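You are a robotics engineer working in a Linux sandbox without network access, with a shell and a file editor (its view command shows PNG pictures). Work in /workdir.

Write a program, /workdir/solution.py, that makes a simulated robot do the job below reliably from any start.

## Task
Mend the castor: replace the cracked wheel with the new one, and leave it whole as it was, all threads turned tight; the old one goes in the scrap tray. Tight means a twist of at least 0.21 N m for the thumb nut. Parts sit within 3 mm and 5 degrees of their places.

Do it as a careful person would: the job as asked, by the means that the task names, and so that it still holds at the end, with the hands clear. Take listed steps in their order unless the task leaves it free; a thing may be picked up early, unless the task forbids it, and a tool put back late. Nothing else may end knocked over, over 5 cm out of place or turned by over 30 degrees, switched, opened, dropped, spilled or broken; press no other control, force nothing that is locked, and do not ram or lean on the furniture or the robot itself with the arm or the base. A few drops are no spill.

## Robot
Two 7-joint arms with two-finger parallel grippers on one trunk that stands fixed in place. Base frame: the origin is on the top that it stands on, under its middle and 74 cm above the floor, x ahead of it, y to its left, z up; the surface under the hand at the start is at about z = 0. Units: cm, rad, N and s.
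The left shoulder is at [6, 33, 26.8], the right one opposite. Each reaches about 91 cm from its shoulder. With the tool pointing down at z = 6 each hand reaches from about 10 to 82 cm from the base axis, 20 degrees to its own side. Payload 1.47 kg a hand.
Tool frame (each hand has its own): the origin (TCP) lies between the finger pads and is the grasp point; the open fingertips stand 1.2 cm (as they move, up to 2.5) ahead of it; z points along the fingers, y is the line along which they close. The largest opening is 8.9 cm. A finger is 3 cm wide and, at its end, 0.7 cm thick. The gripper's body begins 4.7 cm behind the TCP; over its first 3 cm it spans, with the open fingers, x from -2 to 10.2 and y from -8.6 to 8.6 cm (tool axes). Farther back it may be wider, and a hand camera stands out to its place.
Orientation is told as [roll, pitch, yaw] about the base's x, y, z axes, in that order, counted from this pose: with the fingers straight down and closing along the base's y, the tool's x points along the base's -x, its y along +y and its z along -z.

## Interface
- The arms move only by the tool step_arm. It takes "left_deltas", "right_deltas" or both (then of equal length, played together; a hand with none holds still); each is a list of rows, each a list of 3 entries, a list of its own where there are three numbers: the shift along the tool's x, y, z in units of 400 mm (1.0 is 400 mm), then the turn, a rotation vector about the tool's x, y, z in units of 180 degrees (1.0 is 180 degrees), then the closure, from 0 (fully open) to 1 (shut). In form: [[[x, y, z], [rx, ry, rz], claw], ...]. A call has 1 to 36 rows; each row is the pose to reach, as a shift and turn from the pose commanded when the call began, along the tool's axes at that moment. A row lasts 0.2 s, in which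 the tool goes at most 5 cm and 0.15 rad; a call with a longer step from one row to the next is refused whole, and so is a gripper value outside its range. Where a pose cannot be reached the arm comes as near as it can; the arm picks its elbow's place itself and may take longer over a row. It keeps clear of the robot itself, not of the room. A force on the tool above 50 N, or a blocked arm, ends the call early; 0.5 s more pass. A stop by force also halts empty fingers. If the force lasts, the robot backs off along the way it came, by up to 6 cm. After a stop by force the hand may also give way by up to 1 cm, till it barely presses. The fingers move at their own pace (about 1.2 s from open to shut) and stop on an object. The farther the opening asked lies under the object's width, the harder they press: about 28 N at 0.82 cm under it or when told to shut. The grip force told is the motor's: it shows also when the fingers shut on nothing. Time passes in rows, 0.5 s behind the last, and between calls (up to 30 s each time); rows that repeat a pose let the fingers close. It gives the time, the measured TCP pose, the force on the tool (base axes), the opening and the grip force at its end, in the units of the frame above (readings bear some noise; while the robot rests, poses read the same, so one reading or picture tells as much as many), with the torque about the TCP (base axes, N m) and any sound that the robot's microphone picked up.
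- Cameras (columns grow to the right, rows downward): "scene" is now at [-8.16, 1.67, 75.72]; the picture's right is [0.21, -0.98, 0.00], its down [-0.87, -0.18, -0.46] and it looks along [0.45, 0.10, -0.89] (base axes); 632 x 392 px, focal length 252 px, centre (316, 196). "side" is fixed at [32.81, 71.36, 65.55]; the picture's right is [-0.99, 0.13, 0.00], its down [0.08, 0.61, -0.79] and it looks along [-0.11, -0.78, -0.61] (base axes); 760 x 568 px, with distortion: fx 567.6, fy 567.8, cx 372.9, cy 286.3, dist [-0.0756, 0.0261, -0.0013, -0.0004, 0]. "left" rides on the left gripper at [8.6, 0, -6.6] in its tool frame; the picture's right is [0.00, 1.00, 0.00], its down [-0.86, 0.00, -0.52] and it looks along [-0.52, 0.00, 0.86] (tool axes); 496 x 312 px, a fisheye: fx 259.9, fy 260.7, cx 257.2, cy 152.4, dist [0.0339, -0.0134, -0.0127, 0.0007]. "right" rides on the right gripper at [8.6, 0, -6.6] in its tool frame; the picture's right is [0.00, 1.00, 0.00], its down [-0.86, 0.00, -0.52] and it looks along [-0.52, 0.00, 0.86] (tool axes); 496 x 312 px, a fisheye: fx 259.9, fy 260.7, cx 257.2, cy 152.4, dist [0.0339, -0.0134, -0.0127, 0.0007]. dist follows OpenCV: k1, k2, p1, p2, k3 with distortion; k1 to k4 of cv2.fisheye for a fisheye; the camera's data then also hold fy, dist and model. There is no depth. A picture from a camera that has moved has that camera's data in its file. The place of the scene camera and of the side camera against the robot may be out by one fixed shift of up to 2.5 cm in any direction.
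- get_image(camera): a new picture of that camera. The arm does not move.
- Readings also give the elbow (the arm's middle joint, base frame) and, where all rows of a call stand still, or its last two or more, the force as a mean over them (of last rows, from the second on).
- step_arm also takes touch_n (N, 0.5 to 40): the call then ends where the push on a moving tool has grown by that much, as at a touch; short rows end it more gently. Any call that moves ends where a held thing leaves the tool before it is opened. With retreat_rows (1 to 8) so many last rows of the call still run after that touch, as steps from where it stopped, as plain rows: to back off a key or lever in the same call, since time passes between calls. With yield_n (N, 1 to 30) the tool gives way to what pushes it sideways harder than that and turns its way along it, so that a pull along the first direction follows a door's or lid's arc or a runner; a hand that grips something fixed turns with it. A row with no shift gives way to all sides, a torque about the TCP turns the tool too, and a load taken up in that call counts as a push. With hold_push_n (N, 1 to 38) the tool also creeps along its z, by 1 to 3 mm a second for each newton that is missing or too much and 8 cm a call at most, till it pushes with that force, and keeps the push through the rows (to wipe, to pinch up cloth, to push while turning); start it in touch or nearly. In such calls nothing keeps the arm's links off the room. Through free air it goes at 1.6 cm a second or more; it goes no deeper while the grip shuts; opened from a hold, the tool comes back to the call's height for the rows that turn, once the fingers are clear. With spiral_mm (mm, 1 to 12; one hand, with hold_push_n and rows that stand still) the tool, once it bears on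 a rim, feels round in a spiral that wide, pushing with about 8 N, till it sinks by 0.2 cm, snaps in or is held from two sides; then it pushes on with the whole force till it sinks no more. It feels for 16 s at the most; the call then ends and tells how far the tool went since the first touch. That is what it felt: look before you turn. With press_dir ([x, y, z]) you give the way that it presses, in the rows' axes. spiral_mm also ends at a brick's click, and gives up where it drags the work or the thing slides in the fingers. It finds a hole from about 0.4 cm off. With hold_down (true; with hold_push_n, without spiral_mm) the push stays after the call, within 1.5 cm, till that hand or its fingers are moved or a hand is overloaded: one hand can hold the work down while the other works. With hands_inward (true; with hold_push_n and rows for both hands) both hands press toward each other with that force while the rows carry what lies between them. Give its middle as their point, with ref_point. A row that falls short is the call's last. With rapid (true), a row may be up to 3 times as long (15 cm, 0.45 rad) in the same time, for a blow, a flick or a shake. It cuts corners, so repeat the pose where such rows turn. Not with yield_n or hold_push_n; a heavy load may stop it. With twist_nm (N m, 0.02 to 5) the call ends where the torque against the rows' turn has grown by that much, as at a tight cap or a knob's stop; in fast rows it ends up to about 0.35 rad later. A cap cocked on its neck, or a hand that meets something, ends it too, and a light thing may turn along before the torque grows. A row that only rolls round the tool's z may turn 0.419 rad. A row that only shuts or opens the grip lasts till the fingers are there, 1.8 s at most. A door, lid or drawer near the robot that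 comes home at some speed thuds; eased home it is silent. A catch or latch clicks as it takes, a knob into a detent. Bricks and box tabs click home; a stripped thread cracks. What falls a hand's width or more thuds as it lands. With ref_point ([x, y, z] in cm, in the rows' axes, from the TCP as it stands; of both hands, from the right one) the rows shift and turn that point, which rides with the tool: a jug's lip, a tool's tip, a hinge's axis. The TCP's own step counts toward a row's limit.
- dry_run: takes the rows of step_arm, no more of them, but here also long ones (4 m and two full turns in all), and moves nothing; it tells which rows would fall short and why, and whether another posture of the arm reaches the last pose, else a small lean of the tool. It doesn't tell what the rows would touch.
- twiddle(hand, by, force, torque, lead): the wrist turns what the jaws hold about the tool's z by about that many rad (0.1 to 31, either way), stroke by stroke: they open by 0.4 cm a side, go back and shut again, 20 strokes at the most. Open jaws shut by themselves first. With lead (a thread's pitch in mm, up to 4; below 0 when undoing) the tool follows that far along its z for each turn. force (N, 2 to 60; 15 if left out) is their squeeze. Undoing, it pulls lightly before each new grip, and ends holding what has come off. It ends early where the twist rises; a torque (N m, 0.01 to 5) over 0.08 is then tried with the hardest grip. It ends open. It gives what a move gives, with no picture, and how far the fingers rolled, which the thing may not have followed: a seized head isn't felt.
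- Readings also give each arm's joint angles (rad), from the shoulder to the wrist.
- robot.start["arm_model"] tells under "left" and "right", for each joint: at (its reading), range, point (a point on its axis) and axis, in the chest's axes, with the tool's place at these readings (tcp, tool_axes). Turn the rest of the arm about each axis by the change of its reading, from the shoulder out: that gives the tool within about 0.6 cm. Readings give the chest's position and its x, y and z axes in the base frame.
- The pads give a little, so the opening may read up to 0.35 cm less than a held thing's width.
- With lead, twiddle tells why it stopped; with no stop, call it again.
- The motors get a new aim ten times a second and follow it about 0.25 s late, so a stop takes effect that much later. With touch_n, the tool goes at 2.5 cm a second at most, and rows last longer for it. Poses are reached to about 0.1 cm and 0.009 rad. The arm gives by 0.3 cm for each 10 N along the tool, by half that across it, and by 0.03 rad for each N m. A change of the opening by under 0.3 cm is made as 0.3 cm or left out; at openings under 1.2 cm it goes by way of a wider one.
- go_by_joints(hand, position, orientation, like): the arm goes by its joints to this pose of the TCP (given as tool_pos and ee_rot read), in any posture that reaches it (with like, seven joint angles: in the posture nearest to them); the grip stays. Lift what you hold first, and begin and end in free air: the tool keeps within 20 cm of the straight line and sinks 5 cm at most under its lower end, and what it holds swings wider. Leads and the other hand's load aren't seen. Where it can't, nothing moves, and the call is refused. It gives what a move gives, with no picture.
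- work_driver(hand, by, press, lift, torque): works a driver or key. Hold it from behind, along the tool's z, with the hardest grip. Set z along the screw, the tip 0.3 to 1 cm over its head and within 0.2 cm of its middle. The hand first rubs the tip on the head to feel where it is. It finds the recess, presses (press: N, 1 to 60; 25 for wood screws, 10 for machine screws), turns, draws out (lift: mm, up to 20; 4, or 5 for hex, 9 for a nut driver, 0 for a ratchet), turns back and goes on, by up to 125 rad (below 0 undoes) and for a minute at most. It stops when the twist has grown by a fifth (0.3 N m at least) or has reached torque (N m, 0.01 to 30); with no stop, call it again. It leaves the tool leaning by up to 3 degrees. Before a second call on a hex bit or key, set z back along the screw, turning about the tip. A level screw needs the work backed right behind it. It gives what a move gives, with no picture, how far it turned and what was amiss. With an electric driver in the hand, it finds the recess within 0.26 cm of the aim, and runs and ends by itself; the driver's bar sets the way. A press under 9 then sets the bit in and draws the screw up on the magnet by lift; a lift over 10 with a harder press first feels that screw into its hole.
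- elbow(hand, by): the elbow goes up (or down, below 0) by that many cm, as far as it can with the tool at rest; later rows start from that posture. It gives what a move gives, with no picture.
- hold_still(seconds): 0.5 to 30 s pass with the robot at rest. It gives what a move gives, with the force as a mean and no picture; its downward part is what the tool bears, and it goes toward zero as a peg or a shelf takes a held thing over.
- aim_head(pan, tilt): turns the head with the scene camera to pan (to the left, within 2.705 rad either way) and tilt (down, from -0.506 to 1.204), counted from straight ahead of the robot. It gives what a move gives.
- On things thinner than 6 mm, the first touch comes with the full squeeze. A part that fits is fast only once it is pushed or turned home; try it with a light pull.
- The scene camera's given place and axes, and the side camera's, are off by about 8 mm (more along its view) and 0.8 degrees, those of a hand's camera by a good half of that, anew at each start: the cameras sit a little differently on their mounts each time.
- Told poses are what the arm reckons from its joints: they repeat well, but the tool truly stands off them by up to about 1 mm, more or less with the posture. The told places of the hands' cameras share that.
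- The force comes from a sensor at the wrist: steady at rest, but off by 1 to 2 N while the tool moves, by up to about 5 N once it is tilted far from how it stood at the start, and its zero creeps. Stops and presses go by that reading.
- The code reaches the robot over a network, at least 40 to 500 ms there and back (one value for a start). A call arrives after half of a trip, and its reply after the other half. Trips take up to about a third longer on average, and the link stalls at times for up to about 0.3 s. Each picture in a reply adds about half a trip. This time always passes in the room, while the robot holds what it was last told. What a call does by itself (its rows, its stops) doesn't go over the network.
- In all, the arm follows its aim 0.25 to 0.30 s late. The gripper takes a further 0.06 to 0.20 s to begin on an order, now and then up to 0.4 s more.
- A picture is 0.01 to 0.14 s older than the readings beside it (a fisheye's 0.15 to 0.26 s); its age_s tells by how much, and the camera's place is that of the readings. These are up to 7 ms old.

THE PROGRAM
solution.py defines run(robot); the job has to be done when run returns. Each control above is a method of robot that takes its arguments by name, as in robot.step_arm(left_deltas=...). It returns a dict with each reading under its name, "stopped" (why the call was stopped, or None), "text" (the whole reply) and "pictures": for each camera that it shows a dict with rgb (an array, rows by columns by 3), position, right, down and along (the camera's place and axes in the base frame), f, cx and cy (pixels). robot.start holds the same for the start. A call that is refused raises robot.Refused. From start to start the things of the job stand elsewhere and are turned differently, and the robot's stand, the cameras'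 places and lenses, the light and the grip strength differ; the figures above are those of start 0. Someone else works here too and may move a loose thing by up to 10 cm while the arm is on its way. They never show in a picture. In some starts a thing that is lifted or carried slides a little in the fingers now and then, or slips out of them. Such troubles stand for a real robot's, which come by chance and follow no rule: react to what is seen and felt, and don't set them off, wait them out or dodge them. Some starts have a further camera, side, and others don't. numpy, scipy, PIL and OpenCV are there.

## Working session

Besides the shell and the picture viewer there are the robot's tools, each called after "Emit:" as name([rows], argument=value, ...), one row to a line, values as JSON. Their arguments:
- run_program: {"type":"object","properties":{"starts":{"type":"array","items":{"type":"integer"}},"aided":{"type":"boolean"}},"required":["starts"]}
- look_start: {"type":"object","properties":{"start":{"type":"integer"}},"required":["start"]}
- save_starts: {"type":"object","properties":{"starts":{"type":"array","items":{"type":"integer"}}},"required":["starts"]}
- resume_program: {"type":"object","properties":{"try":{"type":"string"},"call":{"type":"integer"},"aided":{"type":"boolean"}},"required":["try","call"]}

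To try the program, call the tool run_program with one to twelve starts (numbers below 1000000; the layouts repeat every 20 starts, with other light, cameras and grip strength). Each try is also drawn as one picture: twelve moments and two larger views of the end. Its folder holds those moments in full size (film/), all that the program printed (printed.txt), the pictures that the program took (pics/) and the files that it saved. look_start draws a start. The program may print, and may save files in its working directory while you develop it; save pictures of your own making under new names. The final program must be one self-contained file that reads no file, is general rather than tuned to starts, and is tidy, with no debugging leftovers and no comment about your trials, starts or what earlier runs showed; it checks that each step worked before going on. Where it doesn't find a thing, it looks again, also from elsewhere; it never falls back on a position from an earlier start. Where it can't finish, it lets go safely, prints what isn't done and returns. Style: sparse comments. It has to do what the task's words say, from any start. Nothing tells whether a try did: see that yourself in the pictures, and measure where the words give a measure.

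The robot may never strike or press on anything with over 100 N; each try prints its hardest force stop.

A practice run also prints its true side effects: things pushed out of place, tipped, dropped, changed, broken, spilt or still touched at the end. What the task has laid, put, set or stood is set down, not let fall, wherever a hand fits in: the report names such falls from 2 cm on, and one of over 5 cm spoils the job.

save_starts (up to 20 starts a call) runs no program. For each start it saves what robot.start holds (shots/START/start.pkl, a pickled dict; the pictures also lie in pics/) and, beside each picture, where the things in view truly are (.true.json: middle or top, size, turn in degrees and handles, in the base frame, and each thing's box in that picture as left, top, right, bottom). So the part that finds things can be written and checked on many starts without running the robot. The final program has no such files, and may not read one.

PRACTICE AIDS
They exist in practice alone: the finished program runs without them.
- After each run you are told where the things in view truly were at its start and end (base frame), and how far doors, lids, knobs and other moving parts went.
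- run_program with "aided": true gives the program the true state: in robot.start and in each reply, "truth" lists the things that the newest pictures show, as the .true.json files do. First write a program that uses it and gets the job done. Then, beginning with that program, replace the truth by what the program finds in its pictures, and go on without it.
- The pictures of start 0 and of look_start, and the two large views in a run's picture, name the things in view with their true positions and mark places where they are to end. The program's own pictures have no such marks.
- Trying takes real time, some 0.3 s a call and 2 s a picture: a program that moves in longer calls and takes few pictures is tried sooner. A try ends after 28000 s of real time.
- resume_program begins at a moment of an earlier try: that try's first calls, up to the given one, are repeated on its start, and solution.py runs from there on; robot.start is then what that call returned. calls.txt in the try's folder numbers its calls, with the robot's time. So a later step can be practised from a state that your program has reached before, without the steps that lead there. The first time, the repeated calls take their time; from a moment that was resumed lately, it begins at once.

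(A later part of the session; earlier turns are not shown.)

```bash
cd /workdir; ls runs | tail -15; ls runs/037_start706; wc -l solution.py; cat dev/build.sh
```

```text
036_start12
036_start18
036_start61
037_start100
037_start1109
037_start1215
037_start1316
037_start201
037_start302
037_start403
037_start504
037_start605
037_start706
037_start807
037_start908
calls.txt
film
film.png
pics
printed.txt
solution.py
1368 solution.py
#!/bin/sh
cd /workdir
cat dev/head.py dev/motion.py dev/vision.py dev/bench.py dev/job.py > dev/clean.py
if [ "$1" = final ]; then cp dev/clean.py solution.py; else cat dev/clean.py dev/log.py $1 > solution.py; fi
python3 -m py_compile solution.py && wc -l solution.py
```

View /workdir/runs/037_start706/film.png

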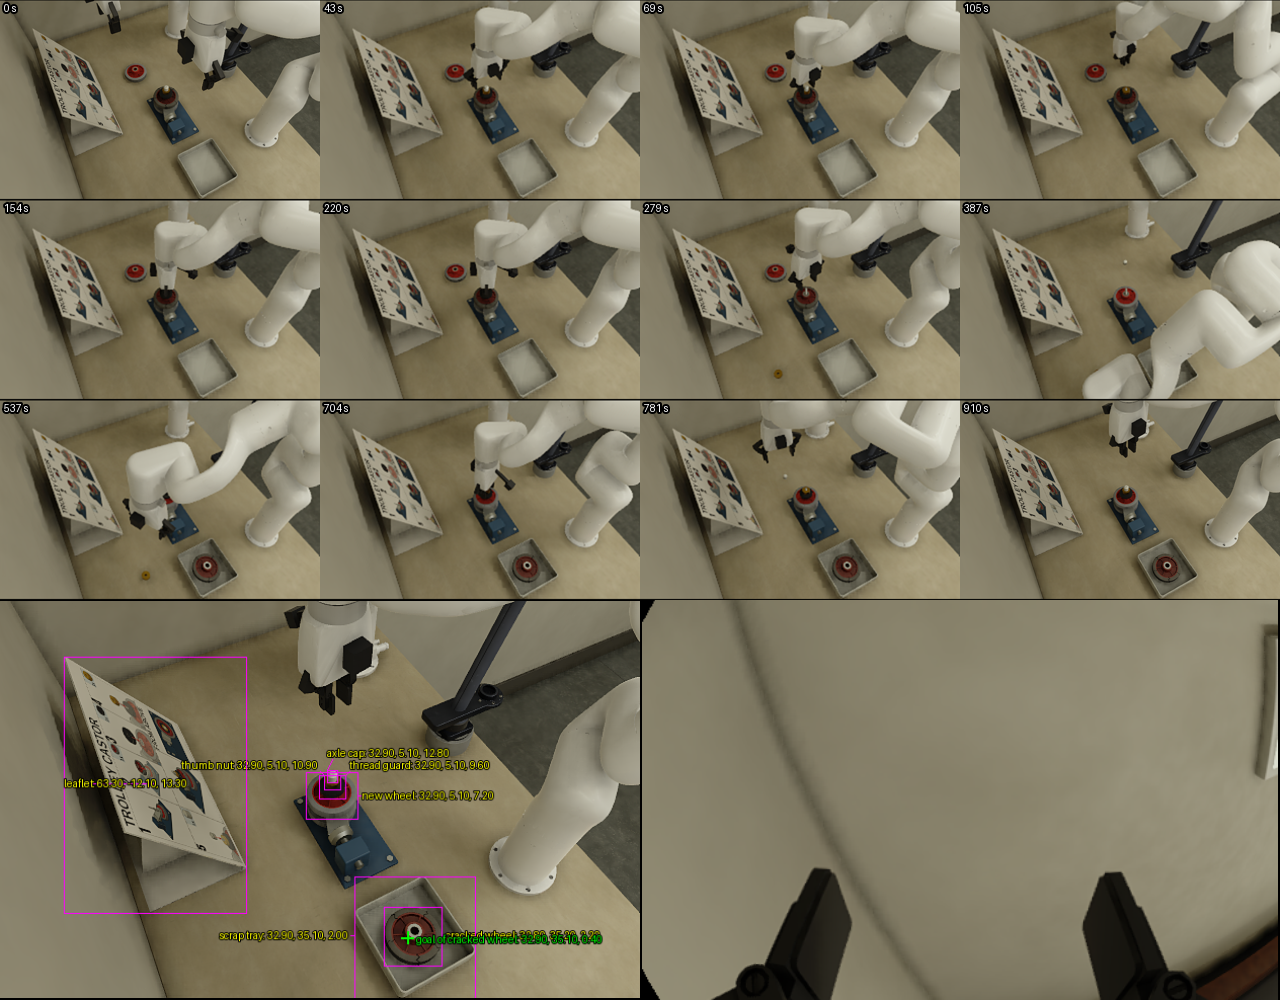

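```bash
cd /workdir; for s in 100 201 302 403 504 605 706 807 908 1109 1215 1316; do echo "== $s"; cat runs/037_start$s/printed.txt; cmp runs/037_start$s/solution.py solution.py; tail -1 runs/037_start$s/calls.txt; done
```

```text
== 100
The castor is mended.
424 749.6 s step_arm
== 201
The castor is mended.
398 818.8 s step_arm
== 302
The castor is mended.
328 617.1 s step_arm
== 403
The castor is mended.
346 644.8 s step_arm
== 504
The castor is mended.
311 621.5 s step_arm
== 605
The castor is mended.
356 719.8 s step_arm
== 706
The castor is mended.
500 910.4 s step_arm
== 807
The castor is mended.
321 668.0 s step_arm
== 908
The castor is mended.
449 831.0 s step_arm
== 1109
The castor is mended.
395 797.1 s step_arm
== 1215
The castor is mended.
312 595.0 s step_arm
== 1316
The castor is mended.
343 633.0 s step_arm
```

```bash
cd /workdir; sed -n 1,480p solution.py
```

```text
"""Mends the castor with the left arm and its hand camera. Lengths are in cm."""
from contextlib import suppress
from dataclasses import dataclass, replace

import cv2
import numpy as np
from scipy.ndimage import binary_opening, distance_transform_edt, label, map_coordinates, maximum_filter1d
from scipy.optimize import least_squares
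from scipy.spatial import ConvexHull
from scipy.spatial.transform import Rotation


@dataclass(frozen=True)
class Part:
    name: str
    radius: float
    height: float
    width: float         # between the fingers
    opening: float       # of the fingers on their way to it
    grip: float          # TCP height over its underside
    seat: float          # height of its underside on the axle
    lands: float         # the same where it comes to rest when slid on
    offset: float = 0.0  # of the TCP from its axis


CAP = Part('cap', 0.9, 1.8, 1.8, 4.4, 2.8, 11.9, 12.05)
NUT = Part('nut', 1.5, 1.6, 2.87, 5.0, 2.8, 10.1, 10.85)
GUARD = Part('guard', 2.5, 1.0, 4.98, 7.1, 2.47, 9.1, 9.1)
OLD_WHEEL = Part('cracked wheel', 5.0, 3.6, 3.33, 5.6, 4.85, 5.4, 5.4)
WHEEL = replace(OLD_WHEEL, name='new wheel')
UPTURNED = replace(OLD_WHEEL, width=8.3, opening=8.87, grip=2.9, offset=4.4)  # held across a chord of its tyre
WHEELS = {OLD_WHEEL, WHEEL}
RIM, RIM_HEIGHT, TYRE_HEIGHT = 3.92, 2.2, 2.4
STUD_TOP, PITCH, BORE = 13.0, 0.125, 0.4
TRAY, TRAY_HEIGHT, TRAY_FLOOR = np.array([(-8.0, -7.5), (8.0, 7.5)]), 4.0, 0.4
PLATE, PLATE_HEIGHT, BOLTS = np.array([(-6.0, -6.0), (16.3, 6.0)]), 0.9, np.array([10.1, 4.95])
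FORK, FORK_HEIGHT = np.array([(2.0, -5.2), (15.6, 1.0)]), 7.3
TALL = 27.0
TIGHT = 0.32

UP = np.array([0.0, 0.0, 1.0])
DOWN = np.diag([-1.0, 1.0, -1.0])
SHOULDER = np.array([6.0, 33.0])
HOME, HOME_JOINTS = np.array([34.0, 25.0, 38.0, 2.863, 0.0]), [0.28, -0.6, 0.0, 2.12, 0.0, 1.6, 0.0]
FULL_GAP = 8.87
WRIST_LIMIT = 2.85


class Trouble(Exception):
    """A step did not work."""


class Cramped(Trouble):
    """The arm fell short of a pose."""


class Astray(Trouble):
    """A part has left the fingers, or is not where it should be."""


def wrap(angle):
    return (angle + np.pi) % (2 * np.pi) - np.pi


def unit(vector):
    return vector / (np.linalg.norm(vector) + 1e-12)


def at(place, z, yaw, tilt=0.0):
    """A pose of the TCP."""
    return np.array([place[0], place[1], z, yaw, tilt], float)


def spokes(count):
    angles = np.arange(count) * 2 * np.pi / count
    return np.stack([np.cos(angles), np.sin(angles)], -1)


def lifted(xy, z):
    return np.concatenate([xy, np.full(xy.shape[:-1] + (1,), float(z))], -1)


def attitude(yaw, tilt=0.0):
    """Tool axes; a positive tilt lifts the camera's side of the hand."""
    ahead = np.r_[heading(yaw), 0]
    return np.stack([np.cos(tilt) * ahead + np.sin(tilt) * UP, np.cross(ahead, UP),
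                     np.sin(tilt) * ahead - np.cos(tilt) * UP], -1)


def bearing(pos):
    return np.arctan2(pos[1] - SHOULDER[1], pos[0] - SHOULDER[0])


def heading(yaw):
    """The way from the TCP to the camera's side."""
    return -np.array([np.cos(yaw), np.sin(yaw)])


def easy_yaw(pos):
    """The yaw with the wrist in the middle of its range and the camera on the far side."""
    return wrap(bearing(pos) + np.pi)


def within_reach(pose):
    wrist = pose[:3] - 24 * attitude(*pose[3:])[:, 2]
    return np.linalg.norm(wrist[:2] - SHOULDER) < (68.5 if pose[4] == 0 else 67)


def tip_reach(gap):
    """How far the fingertips stand ahead of the TCP at this opening."""
    return float(np.interp(gap, [0, 1.8, 3.07, 4.41, 5.8, 7.08, 8.87], [2.46, 2.53, 2.49, 2.36, 2.13, 1.85, 1.23]))


def hand_points(pose, gap):
    """Points on the outside of the fingers, the hand and the wrist; all but the fingers' are set a little low."""
    tip, half = tip_reach(gap), gap / 2
    fingers = [(x, side * (half + y), z) for x in (-1.5, 0, 1.5) for side in (-1, 1)
               for y, z in ((0, tip), (0.7, tip), (1.4, -1.2))]
    body = [(x, y, -4.7) for x in (-2, 2) for y in np.linspace(-1, 1, 7) * min(5.2 + half, 8.6)]
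    body += [(x, y, z) for x, z in ((-5.7, -8.3), (-5.7, -14), (5.5, -9), (9, -4.7), (10.8, -7.5)) for y in (-2, 2)]
    rot = attitude(*pose[3:])
    inward = (rot.T @ np.r_[SHOULDER - pose[:2], 0])[:2]
    wrist = np.vstack([4.2 * spokes(6), 8 * (inward / np.linalg.norm(inward) + spokes(10))])
    body = np.vstack([body, lifted(wrist, -19), lifted(wrist, -29)])
    return pose[:3] + np.vstack([fingers @ rot.T, body @ rot.T - 0.5 * UP])


def slant(axis, yaw):
    """How far an axis leans about the fingers' closing line, and how far along it."""
    local = axis @ attitude(yaw)
    return np.arctan2(-local[0], -local[2]), abs(local[1])


def grip_pose(part, place, floor, yaw, tilt=0.0, lean=0.0):
    """The pose that has a part between the fingertips."""
    skew, middle = tilt - lean, np.r_[place, floor + part.height / 2]
    above = part.grip - part.height / 2 + tip_reach(part.width) * (np.cos(skew) - 1) + 1.5 * abs(np.sin(skew))
    return np.r_[middle + attitude(yaw, lean) @ [part.offset - 0.95 * skew, 0, -above], yaw, tilt]


def dangling(part):
    """The room that a part may need under the fingers when it is held any way round."""
    return replace(part, grip=part.grip + part.offset + part.radius - part.height / 2)


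def backed(pose, by):
    """The pose this far back along the fingers."""
    return pose - np.r_[by * attitude(*pose[3:])[:, 2], 0, 0]


def raised(pose, by):
    return pose + [0, 0, by, 0, 0]


def forward(model, joints, chest):
    """TCP place and tool axes of an arm at these joint angles."""
    turn, shift = np.eye(3), np.zeros(3)
    for point, axis, zero, angle in zip(model['point'], model['axis'], model['at'], joints):
        step = Rotation.from_rotvec(np.array(axis) / np.linalg.norm(axis) * (angle - zero)).as_matrix()
        shift = shift + turn @ (point - step @ point)
        turn = turn @ step
    return turn @ model['tcp'] + shift + chest, turn @ np.array(model['tool_axes']).T


class Arm:
    """The left arm, moved in base coordinates."""

    def __init__(self, robot):
        self.robot, self.last = robot, robot.start
        self.claw, self.holding, self.held_gap, self.idle_force = 0.0, None, 0.0, 0.0

    pos = property(lambda self: np.array(self.last['left_tool_pos'], float))
    rot = property(lambda self: Rotation.from_euler('xyz', self.last['left_ee_rot']).as_matrix() @ DOWN)
    yaw = property(lambda self: float(np.arctan2(-self.rot[0, 1], self.rot[1, 1])))
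    tilt = property(lambda self: float(np.arctan2(self.rot[2, 0], -self.rot[2, 2])))
    pose = property(lambda self: np.r_[self.pos, self.yaw, self.tilt])
    gap = property(lambda self: self.last['left_finger_gap'])
    span = property(lambda self: max(self.gap, (1 - self.claw) * FULL_GAP))
    force = property(lambda self: np.array(self.last['left_contact_force'], float))
    twist = property(lambda self: self.last['left_moment'][2])
    wrist = property(lambda self: self.last['left_joint angles'][6])
    askew = property(lambda self: abs(self.tilt) < 0.1 and abs(self.last['left_joint angles'][4]) > 1.1)
    stopped = property(lambda self: bool(self.last['stopped']))

    def heard(self, sound):
        return any(line.startswith('heard') and sound in line for line in self.last['text'].split('\n'))

    def row(self, shift=(0, 0, 0), turn=(0, 0, 0)):
        return [[float(v) / 40 for v in shift], [float(v) / np.pi for v in turn], float(self.claw)]

    def play(self, rows, **options):
        self.last = self.robot.step_arm(left_deltas=rows, **options)
        if self.holding and (self.gap < 0.6 * self.held_gap or 'left the tool' in (self.last['stopped'] or '')):
            part, self.holding = self.holding, None
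            raise Astray(f'the {part.name} left the fingers')

    def unwound(self, pose):
        """The same pose, with the yaw that the wrist gets to without passing its stop."""
        turn, swing = wrap(pose[3] - self.yaw), wrap(bearing(pose) - bearing(self.pos))
        if abs(turn) + abs(swing) > 0.3:
            turn = wrap(self.wrist + turn - swing) - self.wrist + swing
        return at(pose, pose[2], self.yaw + turn, pose[4])

    def steps(self, way, step):
        """Evenly timed poses from here along a way."""
        way = np.vstack([self.pose, way])
        legs = np.diff(way, axis=0)
        time = np.maximum(np.linalg.norm(legs[:, :3], axis=1) / step, np.linalg.norm(legs[:, 3:], axis=1) / 0.135)
        time = np.r_[0, np.cumsum(time + 1e-6)]
        ticks = np.linspace(0, time[-1], int(np.ceil(time[-1])) + 1)[1:]
        return np.stack([np.interp(ticks, time, column) for column in way.T], -1)

    def rows(self, poses):
        """Rows for poses in turn; their rotation vectors grow on past half a turn."""
        back, rows, turn = self.rot.T, [], np.zeros(3)
        for pose in poses:
            short = Rotation.from_matrix(back @ attitude(*pose[3:])).as_rotvec()
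            turn = min(short, short - 2 * np.pi * unit(short), key=lambda vector: np.linalg.norm(vector - turn))
            rows.append(self.row(back @ (pose[:3] - self.pos), turn))
        return rows

    def follow(self, way, step=3.0, rest=0, touch=None):
        """Moves through poses; returns True if it ended at a touch."""
        poses = self.steps(way, step)
        while len(poses):
            count = min(33, int(np.sum(np.abs(poses[:, 3:] - poses[0, 3:]).sum(1) < 2.85)))
            rows, goal, poses = self.rows(poses[:count]), poses[count - 1], poses[count:]
            self.play(rows + rows[-1:] * (0 if len(poses) else rest), **({'touch_n': touch} if touch else {}))
            if self.stopped:
                if touch and 'as was asked' in self.last['stopped']:
                    return True
                raise Trouble(self.last['stopped'])
            if 'out of reach' in self.last['text'] and np.linalg.norm(goal[:3] - self.pos) > 0.4:
                raise Cramped('a pose is out of reach')
        return False

    def go(self, pose, **options):
        return self.follow([self.unwound(pose)], **options)

    def height(self, z, **options):
        """Moves straight up or down."""
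        return self.go(at(self.pos, z, self.yaw, self.tilt), **options)

    def settle(self, pose, within=0.035):
        for _ in range(4):
            if np.linalg.norm((pose[:3] - self.pos) * [1, 1, 0.5]) < within:
                return
            self.go(pose, step=1.0)

    def straighten(self):
        """Goes home by the joints, which brings elbow and wrist back into the upright plane through the shoulder."""
        orientation = Rotation.from_matrix(attitude(*HOME[3:]) @ DOWN).as_euler('xyz').tolist()
        self.last = self.robot.go_by_joints(hand='left', position=HOME[:3].tolist(), orientation=orientation, like=HOME_JOINTS)
        if self.stopped:
            raise Trouble(self.last['stopped'])

    def roll_rows(self, angle, advance=0.0, step=0.41):
        count = int(max(1, np.ceil(abs(angle) / step)))
        return [self.row((0, 0, advance * k / count), (0, 0, angle * k / count)) for k in range(1, count + 1)]

    def nudge(self, shift=(0, 0, 0), turn=0.0):
        """A small step in base axes from the commanded pose, with the force read at rest."""
        self.play([self.row(self.rot.T @ shift, (0, 0, turn))] * 3)

    def set_gap(self, gap):
        self.claw = float(np.clip(1 - gap / FULL_GAP, 0, 1))

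    def open(self, gap):
        self.holding = None
        self.set_gap(gap)
        self.play([self.row()])

    def shut(self, part=None, any_way=False):
        """Shuts the fingers; tells whether they hold the part, by its usual width or any way round."""
        self.claw, self.idle_force = 1.0, self.force[2]
        self.play([self.row()])
        fits = part and (abs(self.gap - part.width) < 0.3 or any_way and part.height / 2 < self.gap < part.width + 0.9)
        self.holding, self.held_gap = part if fits else None, self.gap
        return self.holding is not None

    def reaches(self, way):
        poses = self.steps(way, 4.0)
        poses = poses[np.linspace(0, len(poses) - 1, min(len(poses), 36)).astype(int)]
        return self.robot.dry_run(left_deltas=self.rows(poses))['text'].startswith('every row')

    def view(self):
        return View(self.robot.get_image(camera='left')['pictures']['left'], self.pos, self.rot, self.gap)


def park_right(robot):
    """Stands the right arm upright over its foot, out of the left arm's way and off the wall."""
    axes = Rotation.from_euler('xyz', robot.start['right_ee_rot']).as_matrix() @ DOWN
    robot.step_arm(right_deltas=[[(axes.T @ UP * k / 10).tolist(), [0.0, 0.0, 0.0], 0.0] for k in (1, 2, 3)])
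    joints = [0.15, -0.25, 0.0, 0.55, 0.0, 1.3, -2.9]
    pos, rot = forward(robot.start['arm_model']['right'], joints, np.array(robot.start['chest position']))
    reply = robot.go_by_joints(hand='right', position=pos.tolist(), like=joints,
                               orientation=Rotation.from_matrix(rot @ DOWN).as_euler('xyz').tolist())
    if reply['stopped']:
        raise Trouble(reply['stopped'])
    return reply


# Tones are log(red/green), log(blue/green) and log(green), less those of the table.
def ramp(value, low, high):
    return np.clip((value - low) / (high - low), 0, 1)


def red(tones):
    return ramp(tones[..., 0], 0.18, 0.45) * ramp(tones[..., 1], -0.5, -0.3)


def redness(tones):
    return np.exp(tones[..., 2]) * (np.exp(tones[..., 0]) - 1)


def yellow(tones):
    return ramp(tones[..., 1] - 0.5 * np.clip(tones[..., 2], 0, 0.6), -0.3, -0.6) * ramp(tones[..., 0], 0.8, 0.55)


def black(tones):
    return ramp(tones[..., 2] - 2 * np.minimum(tones[..., 1], 0.2), -0.5, -0.8) * ramp(np.abs(tones[..., 0]), 0.25, 0.15)


def pale(tones):
    return ramp(tones[..., 1], 0.06, 0.12) * ramp(tones[..., 1], 0.4, 0.3) * ramp(tones[..., 2], -0.6, -0.3)


def bare(tones):
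    return (ramp(np.abs(tones[..., 0]), 0.13, 0.08) * ramp(tones[..., 1], 0.12, 0.08)
            * ramp(tones[..., 1], -0.35, -0.25) * ramp(tones[..., 2], -1.1, -0.85))


def whitish(tones):
    shade = tones[..., 2] - cv2.blur(tones[..., 2], (61, 61))
    return np.clip(tones[..., 1], -0.05, 0.22) * ramp(tones[..., 1], 0.42, 0.3) * ramp(shade, -0.45, -0.15) / 0.16


def light(tones):
    return tones[..., 2]


def edgy(tones):
    return ramp(np.hypot(*np.gradient(tones[..., 2])), 0.02, 0.07)


def seam(tones):
    soft = cv2.GaussianBlur(tones, (0, 0), 1.0)
    return ramp(3 * np.hypot(*np.gradient(soft[..., 1])) + np.hypot(*np.gradient(soft[..., 2])), 0.025, 0.05)


def blue(tones):
    return ramp(tones[..., 1], 0.35, 0.55)


def grid(centre, half, step):
    line = np.arange(-round(half / step), round(half / step) + 1) * step
    return np.stack(np.meshgrid(centre[0] + line, centre[1] + line, indexing='ij'), -1)


class View:
    """A picture of the hand camera, with the fingers blanked out."""

    def __init__(self, picture, pos, rot, gap):
        self.picture, self.layers = picture, {}
        self.origin = np.array(picture['position'], float)
        self.axes = np.array([picture['right'], picture['down'], picture['along']], float)
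        logs = np.log(cv2.GaussianBlur(picture['rgb'].astype(np.float32), (0, 0), 0.8) + 4)
        self.tones = np.dstack([logs[..., 0] - logs[..., 1], logs[..., 2] - logs[..., 1], logs[..., 1]])
        rows, columns = np.indices(logs.shape[:2])
        self.clear = (np.hypot(columns - picture['cx'], rows - picture['cy']) < 1.0 * picture['f']).astype(np.float32)
        tip = tip_reach(gap) + 0.7
        for side in (-1, 1):
            corners = np.array([(x, side * (gap / 2 + y), z) for x in (-2.0, 2.2)
                                for y, z in ((-0.6, tip), (1.6, tip), (-0.6, -3.5), (5.5, -3.5))])
            outline = self.pixels(pos + corners @ rot.T, np.zeros(6))
            cv2.fillConvexPoly(self.clear, cv2.convexHull(outline.astype(np.int32)), 0)

    def pixels(self, points, mount):
        local = ((points - self.origin) @ self.axes.T - mount[:3]) @ Rotation.from_rotvec(mount[3:]).as_matrix()
        across = np.hypot(local[..., 0], local[..., 1]) + 1e-9
        angle = np.minimum(np.arctan2(across, local[..., 2]), 1.3)
        bent = angle * np.polyval([*self.picture['dist'][::-1], 1], angle ** 2) / across
        return (local[..., :2] * bent[..., None] * [self.picture['f'], self.picture['fy']]
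                + [self.picture['cx'], self.picture['cy']])


class Eye:
    """Finds things in views. It learns the table's colour and how the camera sits on the hand."""

    def __init__(self, views):
        self.mount = np.zeros(6)
        tones = np.concatenate([view.tones[view.clear > 0][::7] for view in views])
        self.table = np.median(tones, 0)
        for _ in range(8):
            self.table = np.median(tones[np.hypot(*(tones - self.table)[:, :2].T) < 0.07], 0)

    def sample(self, view, colour, points):
        """A colour's strength at these points, and where they can be seen."""
        if colour not in view.layers:
            view.layers[colour] = colour(view.tones - self.table).astype(np.float32)
        where = view.pixels(points, self.mount).astype(np.float32)
        return (cv2.remap(view.layers[colour], where, None, cv2.INTER_LINEAR),
                cv2.remap(view.clear, where, None, cv2.INTER_LINEAR) > 0.99)

    def plan(self, views, colour, cells, z):
        """A colour seen from above on the plane at height z; steep rays count most."""
        total, weight = np.zeros((2,) + cells.shape[:2], np.float32)
        for view in views:
            values, seen = self.sample(view, colour, lifted(cells, z))
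            slope = np.linalg.norm(cells - view.origin[:2], axis=-1) / (view.origin[2] - z)
            share = seen / (1 + slope ** 2) ** 4
            total, weight = total + share * values, weight + share
        return (total / np.maximum(weight, 1e-9)).astype(np.float32), (weight > 0).astype(np.float32)

    def rings(self, views, cells):
        """Gives a function for the mean of a colour on a ring round each cell."""
        step = cells[1, 0, 0] - cells[0, 0, 0]

        def ring(colour, z, inner, outer):
            values, seen = self.plan(views, colour, cells, z)
            radius = np.linalg.norm(grid((0, 0), outer + step, step), axis=-1)
            kernel = ramp(radius, outer + step / 2, outer - step / 2) * ramp(radius, inner - step / 2, inner + step / 2)
            kernel = (kernel / kernel.sum()).astype(np.float32)
            total, share = (cv2.filter2D(v, -1, kernel, borderType=cv2.BORDER_CONSTANT) for v in (values, seen))
            return total / np.maximum(share, 0.7)
        return ring

    def find(self, views, look, centre, half, step, floor=0.0, allowed=lambda cells: True):
        """The best place within a square for a look that stands at this height, and its score from 0 to 1."""
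        cells = grid(centre, half + 7, step)
        score = look(self.rings(views, cells), floor) * (np.abs(cells - centre).max(-1) <= half) * allowed(cells)
        best = cells[np.unravel_index(score.argmax(), score.shape)]
        weight = np.maximum(score - 0.8 * score.max(), 0) * (np.linalg.norm(cells - best, axis=-1) < 1.5) + 1e-12
        return (cells * weight[..., None]).sum((0, 1)) / weight.sum(), float(score.max())

    def find_tray(self, views, centre, half, empty=True):
        """The tray's middle, its turn and a score, from its rim and, while it is empty, its plain floor."""
        step = 0.4
        cells = grid(centre, half + 14, step)
        ring, edges = self.rings(views, cells), self.plan(views, edgy, cells, TRAY_HEIGHT)[0]
        likely = np.abs(cells - centre).max(-1) <= half
        if empty:
            likely = (likely * ramp(ring(pale, 0.4, 0, 5.5), 0.35, 0.6) * ramp(ring(edgy, 0.4, 0, 5), 0.2, 0.08)
                      * ramp(ring(bare, 0, 12, 14), 0.25, 0.45))
        best = (np.array(centre, float), 0.0, 0.0)
        for turn in np.radians(np.arange(0, 180, 3)):
            outline = ramp(np.abs(outside(grid((0, 0), 12, step), turn, TRAY) + 0.15), 0.6, 0.2)
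            score = cv2.filter2D(edges, -1, (outline / outline.sum()).astype(np.float32)) * likely
            if score.max() > best[2]:
                best = (cells[np.unravel_index(score.argmax(), score.shape)], turn, float(score.max()))
        return best

    def find_pose(self, views, part, place):
        """Where a small part lies on the table and which way its top points, from the edges of its faces, and a score."""
        step, profile, axes = SHAPES[part]
        patch, spots, centre = grid((0, 0), 57 * step, step), grid(place, 20 * step, step), np.r_[place, 15 * step]
        scores = np.zeros((len(axes),) + spots.shape[:2])
        for view in views:
            ray, distance = unit(centre - view.origin), np.linalg.norm(centre - view.origin)
            frame = np.array([unit(np.cross(ray, UP)), np.cross(unit(np.cross(ray, UP)), ray), ray])
            image, seen = self.sample(view, light, centre + patch @ frame[:2])
            edges = edge_field(image, 0.025) * seen[..., None]
            edges -= cv2.GaussianBlur(edges, (0, 0), 3)
            for score, axis in zip(scores, axes):
                across = unit(np.cross(axis, [0.6, 0.64, 0.48]))
                rings = np.array([radius * spokes(32) @ [across, np.cross(axis, across)] + z * axis for radius, z in profile])
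                local = rings @ frame.T
                fit = cv2.matchTemplate(edges, sketch(local / (1 + local[..., 2:] / distance) / step), cv2.TM_CCORR)
                where = (lifted(spots, -rings[..., 2].min()) - centre) @ frame[1::-1].T / step + len(fit) // 2
                score += cv2.remap(fit, where.astype(np.float32), None, cv2.INTER_LINEAR) / len(views)
        best, *spot = np.unravel_index(scores.argmax(), scores.shape)
        return spots[tuple(spot)], axes[best], float(scores.max())

    def wheel_fits(self, views, centres, axes):
        """How well the red in the views fits a wheel at each of these middles, with its hub along these axes."""
        across = np.cross(axes, [0.6, 0.64, 0.48])
        across /= np.linalg.norm(across, axis=1, keepdims=True)
        circles = spokes(12) @ np.stack([across, np.cross(axes, across)], 1)
        fits = np.zeros(len(axes))
        for view in views:
```

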